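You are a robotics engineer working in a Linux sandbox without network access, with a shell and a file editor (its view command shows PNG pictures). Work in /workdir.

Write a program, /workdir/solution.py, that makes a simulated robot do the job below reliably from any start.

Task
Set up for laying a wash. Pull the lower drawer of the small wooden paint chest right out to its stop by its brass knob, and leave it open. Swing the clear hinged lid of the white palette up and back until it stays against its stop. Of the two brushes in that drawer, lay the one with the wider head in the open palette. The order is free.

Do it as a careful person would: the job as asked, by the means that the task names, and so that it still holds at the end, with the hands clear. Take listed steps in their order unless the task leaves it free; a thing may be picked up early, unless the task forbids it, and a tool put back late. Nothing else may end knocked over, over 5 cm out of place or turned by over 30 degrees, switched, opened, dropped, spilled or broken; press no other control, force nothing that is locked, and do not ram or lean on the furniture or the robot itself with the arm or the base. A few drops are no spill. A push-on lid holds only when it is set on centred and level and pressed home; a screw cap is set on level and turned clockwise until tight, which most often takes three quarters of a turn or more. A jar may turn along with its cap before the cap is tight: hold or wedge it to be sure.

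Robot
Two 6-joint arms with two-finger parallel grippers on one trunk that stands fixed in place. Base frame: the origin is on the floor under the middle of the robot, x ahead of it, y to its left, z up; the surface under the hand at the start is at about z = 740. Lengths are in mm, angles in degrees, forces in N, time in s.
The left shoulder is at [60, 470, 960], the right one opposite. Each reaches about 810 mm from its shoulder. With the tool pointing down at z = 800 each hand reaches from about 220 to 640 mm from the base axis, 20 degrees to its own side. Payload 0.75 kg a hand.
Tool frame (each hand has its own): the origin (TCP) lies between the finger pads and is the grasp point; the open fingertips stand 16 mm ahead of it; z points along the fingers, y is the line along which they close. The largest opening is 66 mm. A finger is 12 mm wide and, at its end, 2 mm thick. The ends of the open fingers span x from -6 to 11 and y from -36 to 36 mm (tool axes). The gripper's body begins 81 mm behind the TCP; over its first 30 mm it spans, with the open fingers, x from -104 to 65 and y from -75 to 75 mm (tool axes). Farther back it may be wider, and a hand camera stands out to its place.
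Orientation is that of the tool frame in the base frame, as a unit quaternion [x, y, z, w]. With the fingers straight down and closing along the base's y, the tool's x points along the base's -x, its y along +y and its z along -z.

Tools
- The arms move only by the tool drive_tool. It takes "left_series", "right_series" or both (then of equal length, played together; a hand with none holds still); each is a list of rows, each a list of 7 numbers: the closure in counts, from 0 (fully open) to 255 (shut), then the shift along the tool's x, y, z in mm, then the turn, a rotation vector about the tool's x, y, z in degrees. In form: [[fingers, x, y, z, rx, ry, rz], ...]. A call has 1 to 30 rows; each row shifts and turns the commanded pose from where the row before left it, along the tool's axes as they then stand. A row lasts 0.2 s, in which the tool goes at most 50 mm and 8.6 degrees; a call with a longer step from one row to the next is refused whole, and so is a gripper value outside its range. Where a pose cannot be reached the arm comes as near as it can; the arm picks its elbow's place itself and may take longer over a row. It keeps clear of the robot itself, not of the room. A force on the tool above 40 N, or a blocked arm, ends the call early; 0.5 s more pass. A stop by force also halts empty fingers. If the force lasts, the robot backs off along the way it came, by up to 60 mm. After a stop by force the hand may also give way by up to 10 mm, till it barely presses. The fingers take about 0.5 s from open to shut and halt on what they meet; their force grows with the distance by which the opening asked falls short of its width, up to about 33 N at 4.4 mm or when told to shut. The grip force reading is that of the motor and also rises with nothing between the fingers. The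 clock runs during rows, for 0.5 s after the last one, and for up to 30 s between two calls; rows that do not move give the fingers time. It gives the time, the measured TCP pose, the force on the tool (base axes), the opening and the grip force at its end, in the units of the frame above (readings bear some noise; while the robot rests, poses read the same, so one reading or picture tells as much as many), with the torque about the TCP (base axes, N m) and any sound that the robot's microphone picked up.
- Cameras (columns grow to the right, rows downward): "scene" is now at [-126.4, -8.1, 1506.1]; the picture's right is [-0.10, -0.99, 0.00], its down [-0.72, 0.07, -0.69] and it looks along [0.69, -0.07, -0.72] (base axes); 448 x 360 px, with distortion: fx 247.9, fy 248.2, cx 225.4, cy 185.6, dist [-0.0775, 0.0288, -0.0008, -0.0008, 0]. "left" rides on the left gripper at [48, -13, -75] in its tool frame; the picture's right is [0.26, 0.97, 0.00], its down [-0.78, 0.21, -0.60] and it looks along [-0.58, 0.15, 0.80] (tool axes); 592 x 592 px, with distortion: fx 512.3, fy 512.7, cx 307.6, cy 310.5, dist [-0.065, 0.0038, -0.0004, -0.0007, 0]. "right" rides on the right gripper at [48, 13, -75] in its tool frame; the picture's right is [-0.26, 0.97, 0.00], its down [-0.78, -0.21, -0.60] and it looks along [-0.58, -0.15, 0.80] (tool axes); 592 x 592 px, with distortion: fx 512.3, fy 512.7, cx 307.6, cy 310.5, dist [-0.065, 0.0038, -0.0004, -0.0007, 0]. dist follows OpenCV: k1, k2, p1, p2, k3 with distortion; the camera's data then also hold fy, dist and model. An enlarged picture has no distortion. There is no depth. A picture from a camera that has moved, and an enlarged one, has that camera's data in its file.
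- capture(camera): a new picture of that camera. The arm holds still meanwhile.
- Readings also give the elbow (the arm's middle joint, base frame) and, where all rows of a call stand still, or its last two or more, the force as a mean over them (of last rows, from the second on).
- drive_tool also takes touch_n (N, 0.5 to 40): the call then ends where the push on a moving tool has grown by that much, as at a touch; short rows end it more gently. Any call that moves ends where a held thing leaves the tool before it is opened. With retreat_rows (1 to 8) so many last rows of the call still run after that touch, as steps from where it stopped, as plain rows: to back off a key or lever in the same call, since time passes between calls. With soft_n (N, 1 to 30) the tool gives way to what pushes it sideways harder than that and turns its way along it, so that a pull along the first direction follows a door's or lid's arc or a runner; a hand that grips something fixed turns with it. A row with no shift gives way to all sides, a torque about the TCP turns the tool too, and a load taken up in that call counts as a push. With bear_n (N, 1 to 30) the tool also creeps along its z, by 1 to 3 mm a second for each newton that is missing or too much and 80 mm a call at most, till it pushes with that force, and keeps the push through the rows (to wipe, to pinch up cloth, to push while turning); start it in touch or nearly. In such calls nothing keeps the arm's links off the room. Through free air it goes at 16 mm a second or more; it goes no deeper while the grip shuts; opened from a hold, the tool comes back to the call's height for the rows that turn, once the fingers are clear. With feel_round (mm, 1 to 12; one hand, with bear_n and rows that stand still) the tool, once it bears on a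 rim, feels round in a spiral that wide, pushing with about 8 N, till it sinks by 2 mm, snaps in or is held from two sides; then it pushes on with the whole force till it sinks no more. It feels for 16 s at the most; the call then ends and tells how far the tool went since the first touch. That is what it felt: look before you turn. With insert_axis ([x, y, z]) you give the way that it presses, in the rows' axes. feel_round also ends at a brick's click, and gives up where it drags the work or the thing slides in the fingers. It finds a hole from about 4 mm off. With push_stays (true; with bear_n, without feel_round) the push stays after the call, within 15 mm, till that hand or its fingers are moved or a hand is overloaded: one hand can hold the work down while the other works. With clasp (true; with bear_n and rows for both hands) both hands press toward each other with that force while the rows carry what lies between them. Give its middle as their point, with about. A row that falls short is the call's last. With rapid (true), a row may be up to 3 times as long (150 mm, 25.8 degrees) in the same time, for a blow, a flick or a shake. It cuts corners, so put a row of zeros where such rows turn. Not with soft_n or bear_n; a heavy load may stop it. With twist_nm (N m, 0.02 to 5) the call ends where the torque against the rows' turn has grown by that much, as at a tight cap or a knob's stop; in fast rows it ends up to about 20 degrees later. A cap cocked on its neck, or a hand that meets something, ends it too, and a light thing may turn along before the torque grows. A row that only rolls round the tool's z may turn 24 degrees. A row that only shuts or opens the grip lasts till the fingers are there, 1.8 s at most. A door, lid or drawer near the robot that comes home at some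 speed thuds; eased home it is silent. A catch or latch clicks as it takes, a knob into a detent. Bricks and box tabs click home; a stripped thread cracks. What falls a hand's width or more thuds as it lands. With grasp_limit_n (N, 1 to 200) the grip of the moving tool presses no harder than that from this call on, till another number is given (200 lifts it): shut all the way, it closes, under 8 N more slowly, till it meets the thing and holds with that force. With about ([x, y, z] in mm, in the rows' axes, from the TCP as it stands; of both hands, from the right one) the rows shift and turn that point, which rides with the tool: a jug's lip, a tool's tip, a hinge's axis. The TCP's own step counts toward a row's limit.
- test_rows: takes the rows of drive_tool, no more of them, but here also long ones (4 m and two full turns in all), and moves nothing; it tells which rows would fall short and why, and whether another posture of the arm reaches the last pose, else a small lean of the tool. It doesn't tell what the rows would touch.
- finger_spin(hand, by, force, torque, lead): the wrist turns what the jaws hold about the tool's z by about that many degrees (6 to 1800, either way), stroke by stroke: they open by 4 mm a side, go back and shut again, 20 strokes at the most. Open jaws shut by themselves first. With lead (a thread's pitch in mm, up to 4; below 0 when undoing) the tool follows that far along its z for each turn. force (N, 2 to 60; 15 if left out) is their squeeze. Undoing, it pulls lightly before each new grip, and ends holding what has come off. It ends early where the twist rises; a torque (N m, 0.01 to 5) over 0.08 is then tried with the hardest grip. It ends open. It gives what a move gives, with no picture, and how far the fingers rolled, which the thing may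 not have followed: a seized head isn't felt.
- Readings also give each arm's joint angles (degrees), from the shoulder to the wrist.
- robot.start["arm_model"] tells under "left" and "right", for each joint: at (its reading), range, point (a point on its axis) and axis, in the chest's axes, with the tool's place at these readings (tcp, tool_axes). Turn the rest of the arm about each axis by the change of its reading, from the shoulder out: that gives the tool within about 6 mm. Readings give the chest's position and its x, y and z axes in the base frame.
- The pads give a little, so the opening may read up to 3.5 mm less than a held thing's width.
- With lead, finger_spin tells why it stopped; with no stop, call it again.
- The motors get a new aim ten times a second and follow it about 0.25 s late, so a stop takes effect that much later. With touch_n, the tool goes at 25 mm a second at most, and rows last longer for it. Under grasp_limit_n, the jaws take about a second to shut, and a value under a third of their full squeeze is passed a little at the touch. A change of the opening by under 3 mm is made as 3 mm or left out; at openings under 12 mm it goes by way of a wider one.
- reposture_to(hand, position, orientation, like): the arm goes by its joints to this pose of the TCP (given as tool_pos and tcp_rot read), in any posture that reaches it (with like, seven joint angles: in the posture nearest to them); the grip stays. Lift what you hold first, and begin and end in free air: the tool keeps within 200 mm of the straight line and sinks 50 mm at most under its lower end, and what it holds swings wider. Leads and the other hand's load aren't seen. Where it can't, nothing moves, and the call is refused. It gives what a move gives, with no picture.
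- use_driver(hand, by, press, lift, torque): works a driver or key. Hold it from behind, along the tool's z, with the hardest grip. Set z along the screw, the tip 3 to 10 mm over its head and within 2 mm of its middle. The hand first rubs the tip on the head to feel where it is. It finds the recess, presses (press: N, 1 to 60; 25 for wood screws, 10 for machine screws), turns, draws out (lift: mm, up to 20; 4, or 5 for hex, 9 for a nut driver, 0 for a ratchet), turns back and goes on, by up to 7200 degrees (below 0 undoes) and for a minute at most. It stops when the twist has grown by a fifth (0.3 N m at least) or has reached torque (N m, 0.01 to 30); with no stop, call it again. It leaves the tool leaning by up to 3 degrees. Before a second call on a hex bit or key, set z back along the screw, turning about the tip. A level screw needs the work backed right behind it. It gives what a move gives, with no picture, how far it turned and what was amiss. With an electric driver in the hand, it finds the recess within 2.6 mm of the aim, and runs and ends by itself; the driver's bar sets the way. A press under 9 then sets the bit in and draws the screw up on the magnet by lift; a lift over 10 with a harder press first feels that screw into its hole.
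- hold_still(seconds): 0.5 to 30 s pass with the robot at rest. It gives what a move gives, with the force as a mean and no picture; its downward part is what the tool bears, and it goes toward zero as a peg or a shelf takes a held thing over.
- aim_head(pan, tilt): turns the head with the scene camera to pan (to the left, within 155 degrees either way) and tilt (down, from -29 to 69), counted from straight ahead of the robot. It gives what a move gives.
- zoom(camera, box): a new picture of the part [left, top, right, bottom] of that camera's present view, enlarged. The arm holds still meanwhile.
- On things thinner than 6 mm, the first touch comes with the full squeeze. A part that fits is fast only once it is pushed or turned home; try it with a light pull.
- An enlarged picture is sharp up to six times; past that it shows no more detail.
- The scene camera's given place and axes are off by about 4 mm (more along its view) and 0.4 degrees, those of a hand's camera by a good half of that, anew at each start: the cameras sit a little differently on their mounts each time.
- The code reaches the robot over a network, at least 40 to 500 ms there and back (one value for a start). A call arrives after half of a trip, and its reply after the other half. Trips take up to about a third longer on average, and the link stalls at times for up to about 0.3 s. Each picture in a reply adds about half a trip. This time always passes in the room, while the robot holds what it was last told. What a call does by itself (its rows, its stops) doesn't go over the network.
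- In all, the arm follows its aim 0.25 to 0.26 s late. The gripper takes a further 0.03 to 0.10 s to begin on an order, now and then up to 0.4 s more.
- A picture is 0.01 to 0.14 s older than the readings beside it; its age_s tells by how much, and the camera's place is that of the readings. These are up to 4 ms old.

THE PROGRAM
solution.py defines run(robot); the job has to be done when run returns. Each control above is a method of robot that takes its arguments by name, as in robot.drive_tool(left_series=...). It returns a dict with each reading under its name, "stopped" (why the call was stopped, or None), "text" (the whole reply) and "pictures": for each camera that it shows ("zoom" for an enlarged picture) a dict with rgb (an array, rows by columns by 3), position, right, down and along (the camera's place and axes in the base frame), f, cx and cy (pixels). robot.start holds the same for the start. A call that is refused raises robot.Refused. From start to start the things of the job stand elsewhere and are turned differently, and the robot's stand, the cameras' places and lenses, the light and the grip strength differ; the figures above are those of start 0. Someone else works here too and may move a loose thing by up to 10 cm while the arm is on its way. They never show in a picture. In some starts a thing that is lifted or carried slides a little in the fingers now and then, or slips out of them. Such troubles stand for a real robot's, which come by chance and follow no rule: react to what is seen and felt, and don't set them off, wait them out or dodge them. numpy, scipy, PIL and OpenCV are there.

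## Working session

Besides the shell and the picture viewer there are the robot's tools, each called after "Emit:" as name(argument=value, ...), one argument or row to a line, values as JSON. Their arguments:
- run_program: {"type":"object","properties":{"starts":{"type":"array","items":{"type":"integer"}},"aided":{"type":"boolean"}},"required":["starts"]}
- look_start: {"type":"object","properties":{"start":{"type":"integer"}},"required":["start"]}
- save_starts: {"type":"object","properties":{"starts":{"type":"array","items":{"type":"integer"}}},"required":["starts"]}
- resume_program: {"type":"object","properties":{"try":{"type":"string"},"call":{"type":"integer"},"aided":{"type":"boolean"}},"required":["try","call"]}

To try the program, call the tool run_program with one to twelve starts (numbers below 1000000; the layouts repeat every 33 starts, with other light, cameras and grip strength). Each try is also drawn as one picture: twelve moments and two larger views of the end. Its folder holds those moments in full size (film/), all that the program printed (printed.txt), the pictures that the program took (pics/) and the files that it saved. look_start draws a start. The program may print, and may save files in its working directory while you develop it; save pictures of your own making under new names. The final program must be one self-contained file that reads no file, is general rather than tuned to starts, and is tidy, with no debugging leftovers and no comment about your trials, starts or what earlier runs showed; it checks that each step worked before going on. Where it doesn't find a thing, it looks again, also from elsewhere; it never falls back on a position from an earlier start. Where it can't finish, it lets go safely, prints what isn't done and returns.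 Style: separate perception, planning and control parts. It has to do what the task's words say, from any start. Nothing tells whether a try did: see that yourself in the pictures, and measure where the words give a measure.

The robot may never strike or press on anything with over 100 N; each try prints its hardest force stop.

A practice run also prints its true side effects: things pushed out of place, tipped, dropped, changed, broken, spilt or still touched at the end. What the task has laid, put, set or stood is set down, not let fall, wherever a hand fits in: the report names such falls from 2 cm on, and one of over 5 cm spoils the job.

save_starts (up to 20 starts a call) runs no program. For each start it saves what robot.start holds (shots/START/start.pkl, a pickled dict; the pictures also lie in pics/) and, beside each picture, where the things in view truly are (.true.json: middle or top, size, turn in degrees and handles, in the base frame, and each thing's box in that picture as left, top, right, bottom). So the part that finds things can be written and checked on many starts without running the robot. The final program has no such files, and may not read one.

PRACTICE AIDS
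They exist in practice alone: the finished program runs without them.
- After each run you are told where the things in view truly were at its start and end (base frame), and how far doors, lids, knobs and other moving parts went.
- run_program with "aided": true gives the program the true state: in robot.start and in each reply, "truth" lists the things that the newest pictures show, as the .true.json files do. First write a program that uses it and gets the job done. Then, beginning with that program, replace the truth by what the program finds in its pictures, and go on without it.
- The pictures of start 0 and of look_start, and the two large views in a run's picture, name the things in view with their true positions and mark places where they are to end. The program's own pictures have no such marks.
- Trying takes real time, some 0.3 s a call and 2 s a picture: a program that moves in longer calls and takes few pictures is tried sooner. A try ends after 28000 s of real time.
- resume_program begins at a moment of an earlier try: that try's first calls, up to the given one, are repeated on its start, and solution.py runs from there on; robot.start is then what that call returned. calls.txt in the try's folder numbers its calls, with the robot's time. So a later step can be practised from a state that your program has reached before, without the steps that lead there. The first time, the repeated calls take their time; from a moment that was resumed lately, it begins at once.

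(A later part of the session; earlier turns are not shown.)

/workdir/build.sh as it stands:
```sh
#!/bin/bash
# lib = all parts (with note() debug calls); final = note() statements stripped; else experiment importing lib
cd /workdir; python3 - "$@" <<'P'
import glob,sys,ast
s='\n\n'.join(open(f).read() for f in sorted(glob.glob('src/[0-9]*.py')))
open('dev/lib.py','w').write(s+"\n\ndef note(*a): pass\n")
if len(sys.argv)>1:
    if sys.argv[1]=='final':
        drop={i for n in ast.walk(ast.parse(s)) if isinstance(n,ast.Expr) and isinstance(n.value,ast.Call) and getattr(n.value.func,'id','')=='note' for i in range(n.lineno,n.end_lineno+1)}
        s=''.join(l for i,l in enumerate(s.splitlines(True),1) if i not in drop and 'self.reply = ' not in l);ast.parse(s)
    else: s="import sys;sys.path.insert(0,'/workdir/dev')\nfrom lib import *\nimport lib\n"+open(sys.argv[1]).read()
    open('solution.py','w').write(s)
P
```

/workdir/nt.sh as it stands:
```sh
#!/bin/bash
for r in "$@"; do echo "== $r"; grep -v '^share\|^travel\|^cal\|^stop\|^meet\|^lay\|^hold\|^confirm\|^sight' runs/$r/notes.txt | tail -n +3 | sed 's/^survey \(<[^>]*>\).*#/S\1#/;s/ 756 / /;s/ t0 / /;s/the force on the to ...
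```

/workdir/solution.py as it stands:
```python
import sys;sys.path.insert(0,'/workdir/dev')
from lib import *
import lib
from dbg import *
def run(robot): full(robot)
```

Emit:
run_program(
  starts=[0,9,21,22,23,26,28,29,31,32],
  aided=true,
)

```text
start 0: the program ran to its end; ended at 668 s after 253 calls; force stops 0; side effects: none; picture: runs/050_start0/film.png
truly, at the start (base frame, mm): lower paint drawer middle [834.0, -291.0, 769.0], slid to 0.0 (shut 0.0, open 155.0); palette lid middle [444.0, -77.0, 784.0], turned to -0.0 degrees (shut 0.0, open 109.0); palette middle [447.0, -77.0, 756.0], turned 175.0 degrees
truly, at the end (base frame, mm): lower paint drawer middle [674.0, -304.0, 769.0], slid to 153.5 (shut 0.0, open 155.0); palette lid middle [569.0, -123.0, 853.0], turned to 109.0 degrees (shut 0.0, open 109.0); wide wash brush middle [409.0, -38.0, 750.0], turned -142.0 degrees; palette middle [401.0, -58.0, 756.0], turned 159.0 degrees
truly, parts that move: lower paint drawer slides from 0 (shut) to 155 (open) mm: 0 at the start, 0 to 155 on the way, 153.5 at the end; palette lid turns from 0 (shut) to 109 (open) degrees: -0 at the start, -0 to 109 on the way, 109 at the end; upper paint drawer slides from 0 (shut) to 155 (open) mm: 0 at the start, 0 to 0 on the way, 0 at the end
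Done.

start 9: the program ran to its end; ended at 769 s after 278 calls; force stops 0; side effects: palette was pushed out of place; picture: runs/050_start9/film.png
truly, at the start (base frame, mm): lower paint drawer middle [735.0, -240.0, 769.0], slid to 0.0 (shut 0.0, open 155.0); palette lid middle [404.0, 32.0, 784.0], turned to -0.0 degrees (shut 0.0, open 109.0); palette middle [405.0, 29.0, 756.0], turned 107.0 degrees
truly, at the end (base frame, mm): lower paint drawer middle [577.0, -255.0, 769.0], slid to 154.2 (shut 0.0, open 155.0); palette lid middle [475.0, -79.0, 853.0], turned to 109.0 degrees (shut 0.0, open 109.0); wide wash brush middle [393.0, 89.0, 750.0], turned -117.0 degrees; palette middle [376.0, 72.0, 756.0], turned 123.0 degrees
truly, parts that move: lower paint drawer slides from 0 (shut) to 155 (open) mm: 0 at the start, 0 to 155 on the way, 154.2 at the end; palette lid turns from 0 (shut) to 109 (open) degrees: -0 at the start, -0 to 109 on the way, 109 at the end; upper paint drawer slides from 0 (shut) to 155 (open) mm: 0 at the start, 0 to 0 on the way, 0 at the end
Done.

start 21: the program ran to its end; ended at 700 s after 281 calls; force stops 0; side effects: none; picture: runs/050_start21/film.png
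truly, at the start (base frame, mm): lower paint drawer middle [734.0, -241.0, 769.0], slid to 0.0 (shut 0.0, open 155.0); palette lid middle [374.0, -26.0, 784.0], turned to -0.0 degrees (shut 0.0, open 109.0); palette middle [371.0, -26.0, 756.0], turned 12.0 degrees
truly, at the end (base frame, mm): lower paint drawer middle [579.0, -255.0, 769.0], slid to 153.3 (shut 0.0, open 155.0); palette lid middle [177.0, -30.0, 853.0], turned to 109.0 degrees (shut 0.0, open 109.0); wide wash brush middle [352.0, -42.0, 751.0], turned -104.0 degrees; palette middle [357.0, -31.0, 756.0], turned 0.0 degrees
truly, parts that move: lower paint drawer slides from 0 (shut) to 155 (open) mm: 0 at the start, 0 to 155 on the way, 153.3 at the end; palette lid turns from 0 (shut) to 109 (open) degrees: -0 at the start, -0 to 109 on the way, 109 at the end; upper paint drawer slides from 0 (shut) to 155 (open) mm: 0 at the start, 0 to 0 on the way, 0 at the end; dryer switch slides from 0 (shut) to 12 (open) mm: 0 at the start, 0 to 0 on the way, 0 at the end
Done.

start 22: the program ran to its end; ended at 706 s after 264 calls; force stops 0; side effects: none; picture: runs/050_start22/film.png
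truly, at the start (base frame, mm): lower paint drawer middle [784.0, -191.0, 769.0], slid to 0.0 (shut 0.0, open 155.0); palette lid middle [394.0, 16.0, 784.0], turned to -0.0 degrees (shut 0.0, open 109.0); palette middle [396.0, 18.0, 756.0], turned -141.0 degrees
truly, at the end (base frame, mm): lower paint drawer middle [626.0, -207.0, 769.0], slid to 153.3 (shut 0.0, open 155.0); palette lid middle [465.0, 199.0, 853.0], turned to 109.0 degrees (shut 0.0, open 109.0); wide wash brush middle [363.0, 56.0, 751.0], turned -40.0 degrees; palette middle [376.0, 42.0, 756.0], turned -120.0 degrees
truly, parts that move: lower paint drawer slides from 0 (shut) to 155 (open) mm: 0 at the start, 0 to 155 on the way, 153.3 at the end; palette lid turns from 0 (shut) to 109 (open) degrees: -0 at the start, -0 to 109 on the way, 109 at the end; upper paint drawer slides from 0 (shut) to 155 (open) mm: 0 at the start, 0 to 0 on the way, 0 at the end
Done.

start 23: the program ran to its end; ended at 833 s after 329 calls; force stops 1, the hardest at 40 N; side effects: none; picture: runs/050_start23/film.png
truly, at the start (base frame, mm): lower paint drawer middle [735.0, -240.0, 769.0], slid to 0.0 (shut 0.0, open 155.0); palette lid middle [417.0, -8.0, 784.0], turned to -0.0 degrees (shut 0.0, open 109.0); palette middle [414.0, -7.0, 756.0], turned -11.0 degrees; test board middle [755.0, -237.0, 890.0], turned -175.0 degrees; upper paint drawer middle [735.0, -240.0, 835.0], slid to 0.0 (shut 0.0, open 155.0)
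truly, at the end (base frame, mm): lower paint drawer middle [576.0, -255.0, 769.0], slid to 154.9 (shut 0.0, open 155.0); palette lid middle [198.0, 26.0, 853.0], turned to 109.0 degrees (shut 0.0, open 109.0); wide wash brush middle [370.0, -17.0, 752.0], turned -69.0 degrees; palette middle [376.0, -2.0, 756.0], turned -9.0 degrees
truly, parts that move: lower paint drawer slides from 0 (shut) to 155 (open) mm: 0 at the start, 0 to 155 on the way, 154.9 at the end; palette lid turns from 0 (shut) to 109 (open) degrees: -0 at the start, -0 to 109 on the way, 109 at the end; upper paint drawer slides from 0 (shut) to 155 (open) mm: 0 at the start, 0 to 0 on the way, 0 at the end; easel frame turns from 0 (shut) to 7 (open) degrees: 0 at the start, 0 to 0 on the way, 0 at the end
Trouble: the palette does not lie as it did
Trouble: stopped in row 9 (left hand): the force on the tool passed its limit at 40 N (the readings are from after the stop); the commanded pose is now the measured one
Done.

start 26: the program ran to its end; ended at 880 s after 320 calls; force stops 0; side effects: none; picture: runs/050_start26/film.png
truly, at the start (base frame, mm): lower paint drawer middle [784.0, -241.0, 769.0], slid to 0.0 (shut 0.0, open 155.0); palette lid middle [391.0, -38.0, 784.0], turned to -0.0 degrees (shut 0.0, open 109.0); palette middle [391.0, -35.0, 756.0], turned -90.0 degrees
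truly, at the end (base frame, mm): lower paint drawer middle [625.0, -256.0, 769.0], slid to 153.8 (shut 0.0, open 155.0); palette lid middle [402.0, 146.0, 853.0], turned to 109.0 degrees (shut 0.0, open 109.0); wide wash brush middle [344.0, -26.0, 751.0], turned 17.0 degrees; palette middle [362.0, -29.0, 756.0], turned -103.0 degrees
truly, parts that move: lower paint drawer slides from 0 (shut) to 155 (open) mm: 0 at the start, 0 to 155 on the way, 153.8 at the end; palette lid turns from 0 (shut) to 109 (open) degrees: -0 at the start, -0 to 109 on the way, 109 at the end; upper paint drawer slides from 0 (shut) to 155 (open) mm: 0 at the start, 0 to 0 on the way, 0 at the end; bucket handle turns from -36 (shut) to 100 (open) degrees: -36 at the start, -36 to -36 on the way, -36 at the end
Done.

start 28: the program ran to its end; ended at 1138 s after 411 calls; force stops 1, the hardest at 40 N; side effects: none; picture: runs/050_start28/film.png
truly, at the start (base frame, mm): lower paint drawer middle [784.0, -191.0, 769.0], slid to 0.0 (shut 0.0, open 155.0); palette lid middle [407.0, 170.0, 784.0], turned to -0.0 degrees (shut 0.0, open 109.0); palette middle [410.0, 170.0, 756.0], turned 174.0 degrees
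truly, at the end (base frame, mm): lower paint drawer middle [625.0, -207.0, 769.0], slid to 153.5 (shut 0.0, open 155.0); palette lid middle [581.0, 222.0, 853.0], turned to 109.0 degrees (shut 0.0, open 109.0); wide wash brush middle [406.0, 182.0, 752.0], turned 141.0 degrees; palette middle [411.0, 162.0, 756.0], turned -161.0 degrees
truly, parts that move: lower paint drawer slides from 0 (shut) to 155 (open) mm: 0 at the start, 0 to 155 on the way, 153.5 at the end; palette lid turns from 0 (shut) to 109 (open) degrees: -0 at the start, -0 to 109 on the way, 109 at the end; upper paint drawer slides from 0 (shut) to 155 (open) mm: 0 at the start, 0 to 0 on the way, 0 at the end
Trouble: stopped in row 9 (right hand): the force on the tool passed its limit at 40 N (the readings are from after the stop); the commanded pose is now the measured one
Trouble: the knob slipped out of the fingers
Done.

start 29: the program ran to its end; ended at 758 s after 271 calls; force stops 0; side effects: none; picture: runs/050_start29/film.png
truly, at the start (base frame, mm): lower paint drawer middle [784.0, -241.0, 769.0], slid to 0.0 (shut 0.0, open 155.0); palette lid middle [476.0, 153.0, 784.0], turned to -0.0 degrees (shut 0.0, open 109.0); palette middle [475.0, 156.0, 756.0], turned -65.0 degrees
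truly, at the end (base frame, mm): lower paint drawer middle [626.0, -256.0, 769.0], slid to 153.8 (shut 0.0, open 155.0); palette lid middle [401.0, 316.0, 853.0], turned to 109.0 degrees (shut 0.0, open 109.0); wide wash brush middle [462.0, 144.0, 751.0], turned 175.0 degrees; palette middle [477.0, 153.0, 756.0], turned -65.0 degrees
truly, parts that move: lower paint drawer slides from 0 (shut) to 155 (open) mm: 0 at the start, 0 to 155 on the way, 153.8 at the end; palette lid turns from 0 (shut) to 109 (open) degrees: -0 at the start, -0 to 109 on the way, 109 at the end; upper paint drawer slides from 0 (shut) to 155 (open) mm: 0 at the start, 0 to 0 on the way, 0 at the end
Done.

start 31: the program ran to its end; ended at 764 s after 282 calls; force stops 1, the hardest at 40 N; side effects: none; picture: runs/050_start31/film.png
truly, at the start (base frame, mm): lower paint drawer middle [834.0, -241.0, 769.0], slid to 0.0 (shut 0.0, open 155.0); palette lid middle [556.0, 156.0, 784.0], turned to -0.0 degrees (shut 0.0, open 109.0); palette middle [555.0, 159.0, 756.0], turned -62.0 degrees
truly, at the end (base frame, mm): lower paint drawer middle [674.0, -255.0, 769.0], slid to 154.6 (shut 0.0, open 155.0); palette lid middle [486.0, 316.0, 853.0], turned to 109.0 degrees (shut 0.0, open 109.0); wide wash brush middle [543.0, 145.0, 750.0], turned -7.0 degrees; palette middle [565.0, 154.0, 756.0], turned -64.0 degrees
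truly, parts that move: lower paint drawer slides from 0 (shut) to 155 (open) mm: 0 at the start, 0 to 155 on the way, 154.6 at the end; palette lid turns from 0 (shut) to 109 (open) degrees: -0 at the start, -0 to 109 on the way, 109 at the end; upper paint drawer slides from 0 (shut) to 155 (open) mm: 0 at the start, 0 to 0 on the way, 0 at the end
Trouble: stopped in row 7 (right hand): the force on the tool passed its limit at 40 N (the readings are from after the stop); the commanded pose is now the measured one
Done.

start 32: the program ran to its end; ended at 1016 s after 383 calls; force stops 1, the hardest at 40 N; side effects: none; picture: runs/050_start32/film.png
truly, at the start (base frame, mm): lower paint drawer middle [784.0, -191.0, 769.0], slid to 0.0 (shut 0.0, open 155.0); palette lid middle [444.0, 141.0, 784.0], turned to -0.0 degrees (shut 0.0, open 109.0); palette middle [444.0, 138.0, 756.0], turned 83.0 degrees
truly, at the end (base frame, mm): lower paint drawer middle [625.0, -208.0, 769.0], slid to 154.3 (shut 0.0, open 155.0); palette lid middle [471.0, -20.0, 853.0], turned to 109.0 degrees (shut 0.0, open 109.0); wide wash brush middle [451.0, 160.0, 750.0], turned 164.0 degrees; palette middle [434.0, 156.0, 756.0], turned 102.0 degrees
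truly, parts that move: lower paint drawer slides from 0 (shut) to 155 (open) mm: 0 at the start, 0 to 155 on the way, 154.3 at the end; palette lid turns from 0 (shut) to 109 (open) degrees: -0 at the start, -0 to 109 on the way, 109 at the end; upper paint drawer slides from 0 (shut) to 155 (open) mm: 0 at the start, 0 to 0 on the way, 0 at the end
Trouble: stopped in row 10 (right hand): the force on the tool passed its limit at 40 N (the readings are from after the stop); the commanded pose is now the measured one
Done.
```

```bash
cd /workdir; N=9 ./nt.sh 050_start0 050_start9; N=16 ./nt.sh 050_start23 050_start28 050_start32 | cut -c1-110; grep -h '^pulled' runs/04[68]*/notes.txt runs/050*/notes.txt | cut -c8- | paste - - -; ./build.sh final
```

```text
== 050_start0
S<453 -68 y175.3>#89 T[447 -77 y175.0 lid -0.0 dr 0.0]
pry [l15 r22] 
S<454 -68 y175.0>#121 T[447 -77 y175.0 lid 2.6 dr 0.0]
shove <409 -52 y159.3> [l21 r22] 
S<408 -51 y159.3>#151 T[402 -61 y159.0 lid 2.6 dr 0.0]
pulled r17 [-1.2 1.1 -1.6] 159.8 6.1 19.9 
S<408 -51 y159.3>#183 T[402 -61 y159.0 lid 2.6 dr 155.0]
swing [r17] 
S<407 -50 y159.0>#210 T[402 -59 y159.0 lid 109.0 dr 155.0]
== 050_start9
S<401 28 y106.6>#89 T[405 29 y107.0 lid -0.0 dr 0.0]
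pry [l21 r22] 
S<401 32 y106.1>#119 T[405 33 y106.0 lid 2.6 dr 0.0]
shove <377 68 y120.6> [l23 r21] 
S<376 68 y121.4>#149 T[380 68 y122.0 lid 2.6 dr 0.0]
swing [l25 r40] 
S<372 71 y123.0>#197 T[376 72 y123.0 lid 109.0 dr 0.0]
pulled r24 [2.3 1.8 -0.86] 155.8 3.0 18.9 
S<372 71 y123.0>#234 T[376 72 y123.0 lid 109.0 dr 155.0]
== 050_start23
S<414 7 y-10.9>#85 T[414 -7 y-11.0 lid -0.0 dr 0.0]
shove <414 7 y-22.9> [r23 l23] 
TROUBLE the palette does not lie as it did <unlatch shove clasp approach confirm_palette> #96 
S<346 -53 y-10.4>#110 T[346 -67 y-10.0 lid -0.0 dr 0.0]
pry [r20 l20] 
TROUBLE stopped in row 9 (left hand): force a <unlatch clasp squeeze follow _send> #127 
S<346 -51 y-10.2>#143 T[346 -65 y-10.0 lid -0.0 dr 0.0]
pry [r20 l20] 
S<344 -51 y-11.7>#181 T[344 -65 y-12.0 lid 2.6 dr 0.0]
shove <378 11 y-8.8> [r23 l20] 
S<376 13 y-8.6>#212 T[376 -1 y-9.0 lid 2.6 dr 0.0]
swing [l18] 
S<376 12 y-8.9>#245 T[376 -2 y-9.0 lid 109.0 dr 0.0]
pulled r27 [0.96 -0.13 -2.4] 156.2 4.0 21.4 
S<376 12 y-8.9>#287 T[376 -2 y-9.0 lid 109.0 dr 155.0]
brush <558 -219 y-94.0> 750.0 0.00 
== 050_start28
S<410 175 y174.3>#94 T[410 170 y174.0 lid -0.0 dr 0.0]
shove <410 175 y-161.7> [r21 l23] 
S<409 174 y-162.2>#125 T[409 168 y-162.0 lid -0.0 dr 0.0]
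pry [r23 l23] 
S<411 174 y-161.6>#157 T[411 168 y-162.0 lid -0.0 dr 0.0]
swing [l18] 
S<413 170 y-161.1>#185 T[413 164 y-161.0 lid -0.0 dr 0.0]
pry [r23 l23] 
TROUBLE stopped in row 9 (right hand): force  <unlatch clasp squeeze follow _send> #199 
S<415 171 y-161.2>#214 T[415 166 y-161.0 lid -0.0 dr 0.0]
pry [r23 l23] 
S<412 169 y-161.2>#248 T[411 164 y-161.0 lid 2.6 dr 0.0]
swing [l18] 
S<411 168 y-160.9>#277 T[411 162 y-161.0 lid 109.0 dr 0.0]
pulled r26 [6.0 -3.3 -0.94] 0.00 0.00 0.00 
TROUBLE the knob slipped out of the fingers <pull> #296 
== 050_start32
S<447 140 y82.8>#96 T[444 138 y83.0 lid -0.0 dr 0.0]
shove <447 140 y118.8> [l13 r19] 
S<446 142 y118.0>#127 T[443 140 y118.0 lid -0.0 dr 0.0]
pry [l21 r24] 
TROUBLE stopped in row 10 (right hand): force <unlatch clasp squeeze follow _send> #140 
S<445 144 y117.4>#154 T[442 142 y117.0 lid -0.0 dr 0.0]
pry [l21 r24] 
S<442 145 y117.5>#187 T[439 143 y117.0 lid 2.6 dr 0.0]
shove <435 152 y104.8> [l23 r24] 
S<436 150 y106.5>#218 T[433 148 y107.0 lid 2.6 dr 0.0]
shove <435 160 y100.8> [l23 r25] 
S<437 158 y101.9>#247 T[434 156 y102.0 lid 2.6 dr 0.0]
swing [l21] 
S<437 158 y102.0>#282 T[434 156 y102.0 lid 109.0 dr 0.0]
pulled r26 [-0.34 -6.2 -2.2] 155.9 6.1 19.1 
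S<437 158 y102.0>#316 T[434 156 y102.0 lid 109.0 dr 155.0]
r23 [3.5 2.0 -0.82] 68.8 0.00 0.00 	r27 [2.5 1.6 -0.72] 152.6 8.1 20.4 	r27 [4.9 6.6 2.4] 153.5 2.0 19.2 
r27 [-2.1 2.0 -6.0] 162.7 2.2 20.3 	r27 [3.2 -2.0 -2.9] 154.0 5.1 20.6 	r26 [4.7 -0.43 0.41] 153.1 5.1 20.8 
r28 [-4.2 3.0 -3.6] 163.9 3.0 20.8 	r27 [-0.82 -0.52 -1.7] 158.8 2.0 20.6 	r27 [1.8 -1.9 -0.55] 156.2 4.1 21.0 
r23 [3.7 -4.3 -2.7] 114.6 0.00 0.00 	r27 [0.81 1.6 -0.27] 158.2 2.0 20.4 	r27 [1.3 1.1 -2.5] 156.9 3.0 21.1 
r27 [8.2 2.0 0.28] 148.5 6.1 19.2 	r26 [-1.2 -0.75 -2.6] 1.0 0.00 0.00 	r26 [-1.5 0.46 -2.4] 117.8 0.00 0.00 
r26 [3.5 0.96 -0.27] 154.3 4.1 21.3 	r27 [-0.73 -4.5 -3.5] 159.5 3.2 20.9 	r17 [-1.2 1.1 -1.6] 159.8 6.1 19.9 
r26 [2.1 1.5 0.05] 156.3 3.0 20.7 	r26 [-0.69 -0.17 -5.1] 156.8 6.1 19.2 	r27 [0.96 -0.13 -2.4] 156.2 4.0 21.4 
r26 [3.1 0.75 -0.61] 154.0 5.1 20.7 	r26 [6.0 -3.3 -0.94] 0.00 0.00 0.00 	r26 [7.1 -2.6 -0.88] 149.1 7.1 19.5 
r27 [3.6 -4.3 -2.3] 154.2 5.1 19.3 	r23 [5.2 0.14 -2.2] 150.8 7.1 19.2 	r26 [-0.34 -6.2 -2.2] 155.9 6.1 19.1 
r24 [2.3 1.8 -0.86] 155.8 3.0 18.9 		
```

Emit:
run_program(
  starts=[34,35],
)

```text
start 34: the program ran to its end; ended at 861 s after 290 calls; force stops 0; side effects: none; picture: runs/051_start34/film.png
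truly, at the start (base frame, mm): lower paint drawer middle [735.0, -290.0, 769.0], slid to 0.0 (shut 0.0, open 155.0); palette lid middle [421.0, 101.0, 784.0], turned to -0.0 degrees (shut 0.0, open 109.0); palette middle [419.0, 103.0, 756.0], turned -55.0 degrees
truly, at the end (base frame, mm): lower paint drawer middle [581.0, -304.0, 769.0], slid to 153.7 (shut 0.0, open 155.0); palette lid middle [317.0, 256.0, 853.0], turned to 109.0 degrees (shut 0.0, open 109.0); wide wash brush middle [388.0, 85.0, 751.0], turned 32.0 degrees; palette middle [413.0, 104.0, 756.0], turned -58.0 degrees
truly, parts that move: lower paint drawer slides from 0 (shut) to 155 (open) mm: 0 at the start, 0 to 155 on the way, 153.7 at the end; palette lid turns from 0 (shut) to 109 (open) degrees: -0 at the start, -0 to 109 on the way, 109 at the end; upper paint drawer slides from 0 (shut) to 155 (open) mm: 0 at the start, 0 to 0 on the way, 0 at the end
Done.

start 35: the program ran to its end; ended at 878 s after 291 calls; force stops 1, the hardest at 40 N; side effects: none; picture: runs/051_start35/film.png
truly, at the start (base frame, mm): lower paint drawer middle [785.0, -240.0, 769.0], slid to 0.0 (shut 0.0, open 155.0); palette lid middle [386.0, 111.0, 784.0], turned to -0.0 degrees (shut 0.0, open 109.0); palette middle [389.0, 111.0, 756.0], turned -172.0 degrees
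truly, at the end (base frame, mm): lower paint drawer middle [638.0, -253.0, 769.0], slid to 147.1 (shut 0.0, open 155.0); palette lid middle [557.0, 183.0, 853.0], turned to 109.0 degrees (shut 0.0, open 109.0); wide wash brush middle [392.0, 127.0, 751.0], turned 128.0 degrees; palette middle [392.0, 112.0, 756.0], turned -157.0 degrees
truly, parts that move: lower paint drawer slides from 0 (shut) to 155 (open) mm: 0 at the start, 0 to 147.2 on the way, 147.1 at the end; palette lid turns from 0 (shut) to 109 (open) degrees: -0 at the start, -0 to 109 on the way, 109 at the end; upper paint drawer slides from 0 (shut) to 155 (open) mm: 0 at the start, 0 to 0 on the way, 0 at the end
Trouble: stopped in row 11 (left hand): the force on the tool passed its limit at 40 N (the readings are from after the stop); the commanded pose is now the measured one
Done.
```

```bash
cd /workdir; ls; wc -l src/*.py solution.py
```

```text
bak
build.sh
dev
last.py
mont.py
nt.sh
pics
runs
shots
solution.py
src
start0
sub.py
summ.py
v
   203 src/0_geometry.py
   374 src/1_perception.py
   538 src/2_planning.py
   159 src/3_control.py
   422 src/4_job.py
  1683 solution.py
  3379 total
```

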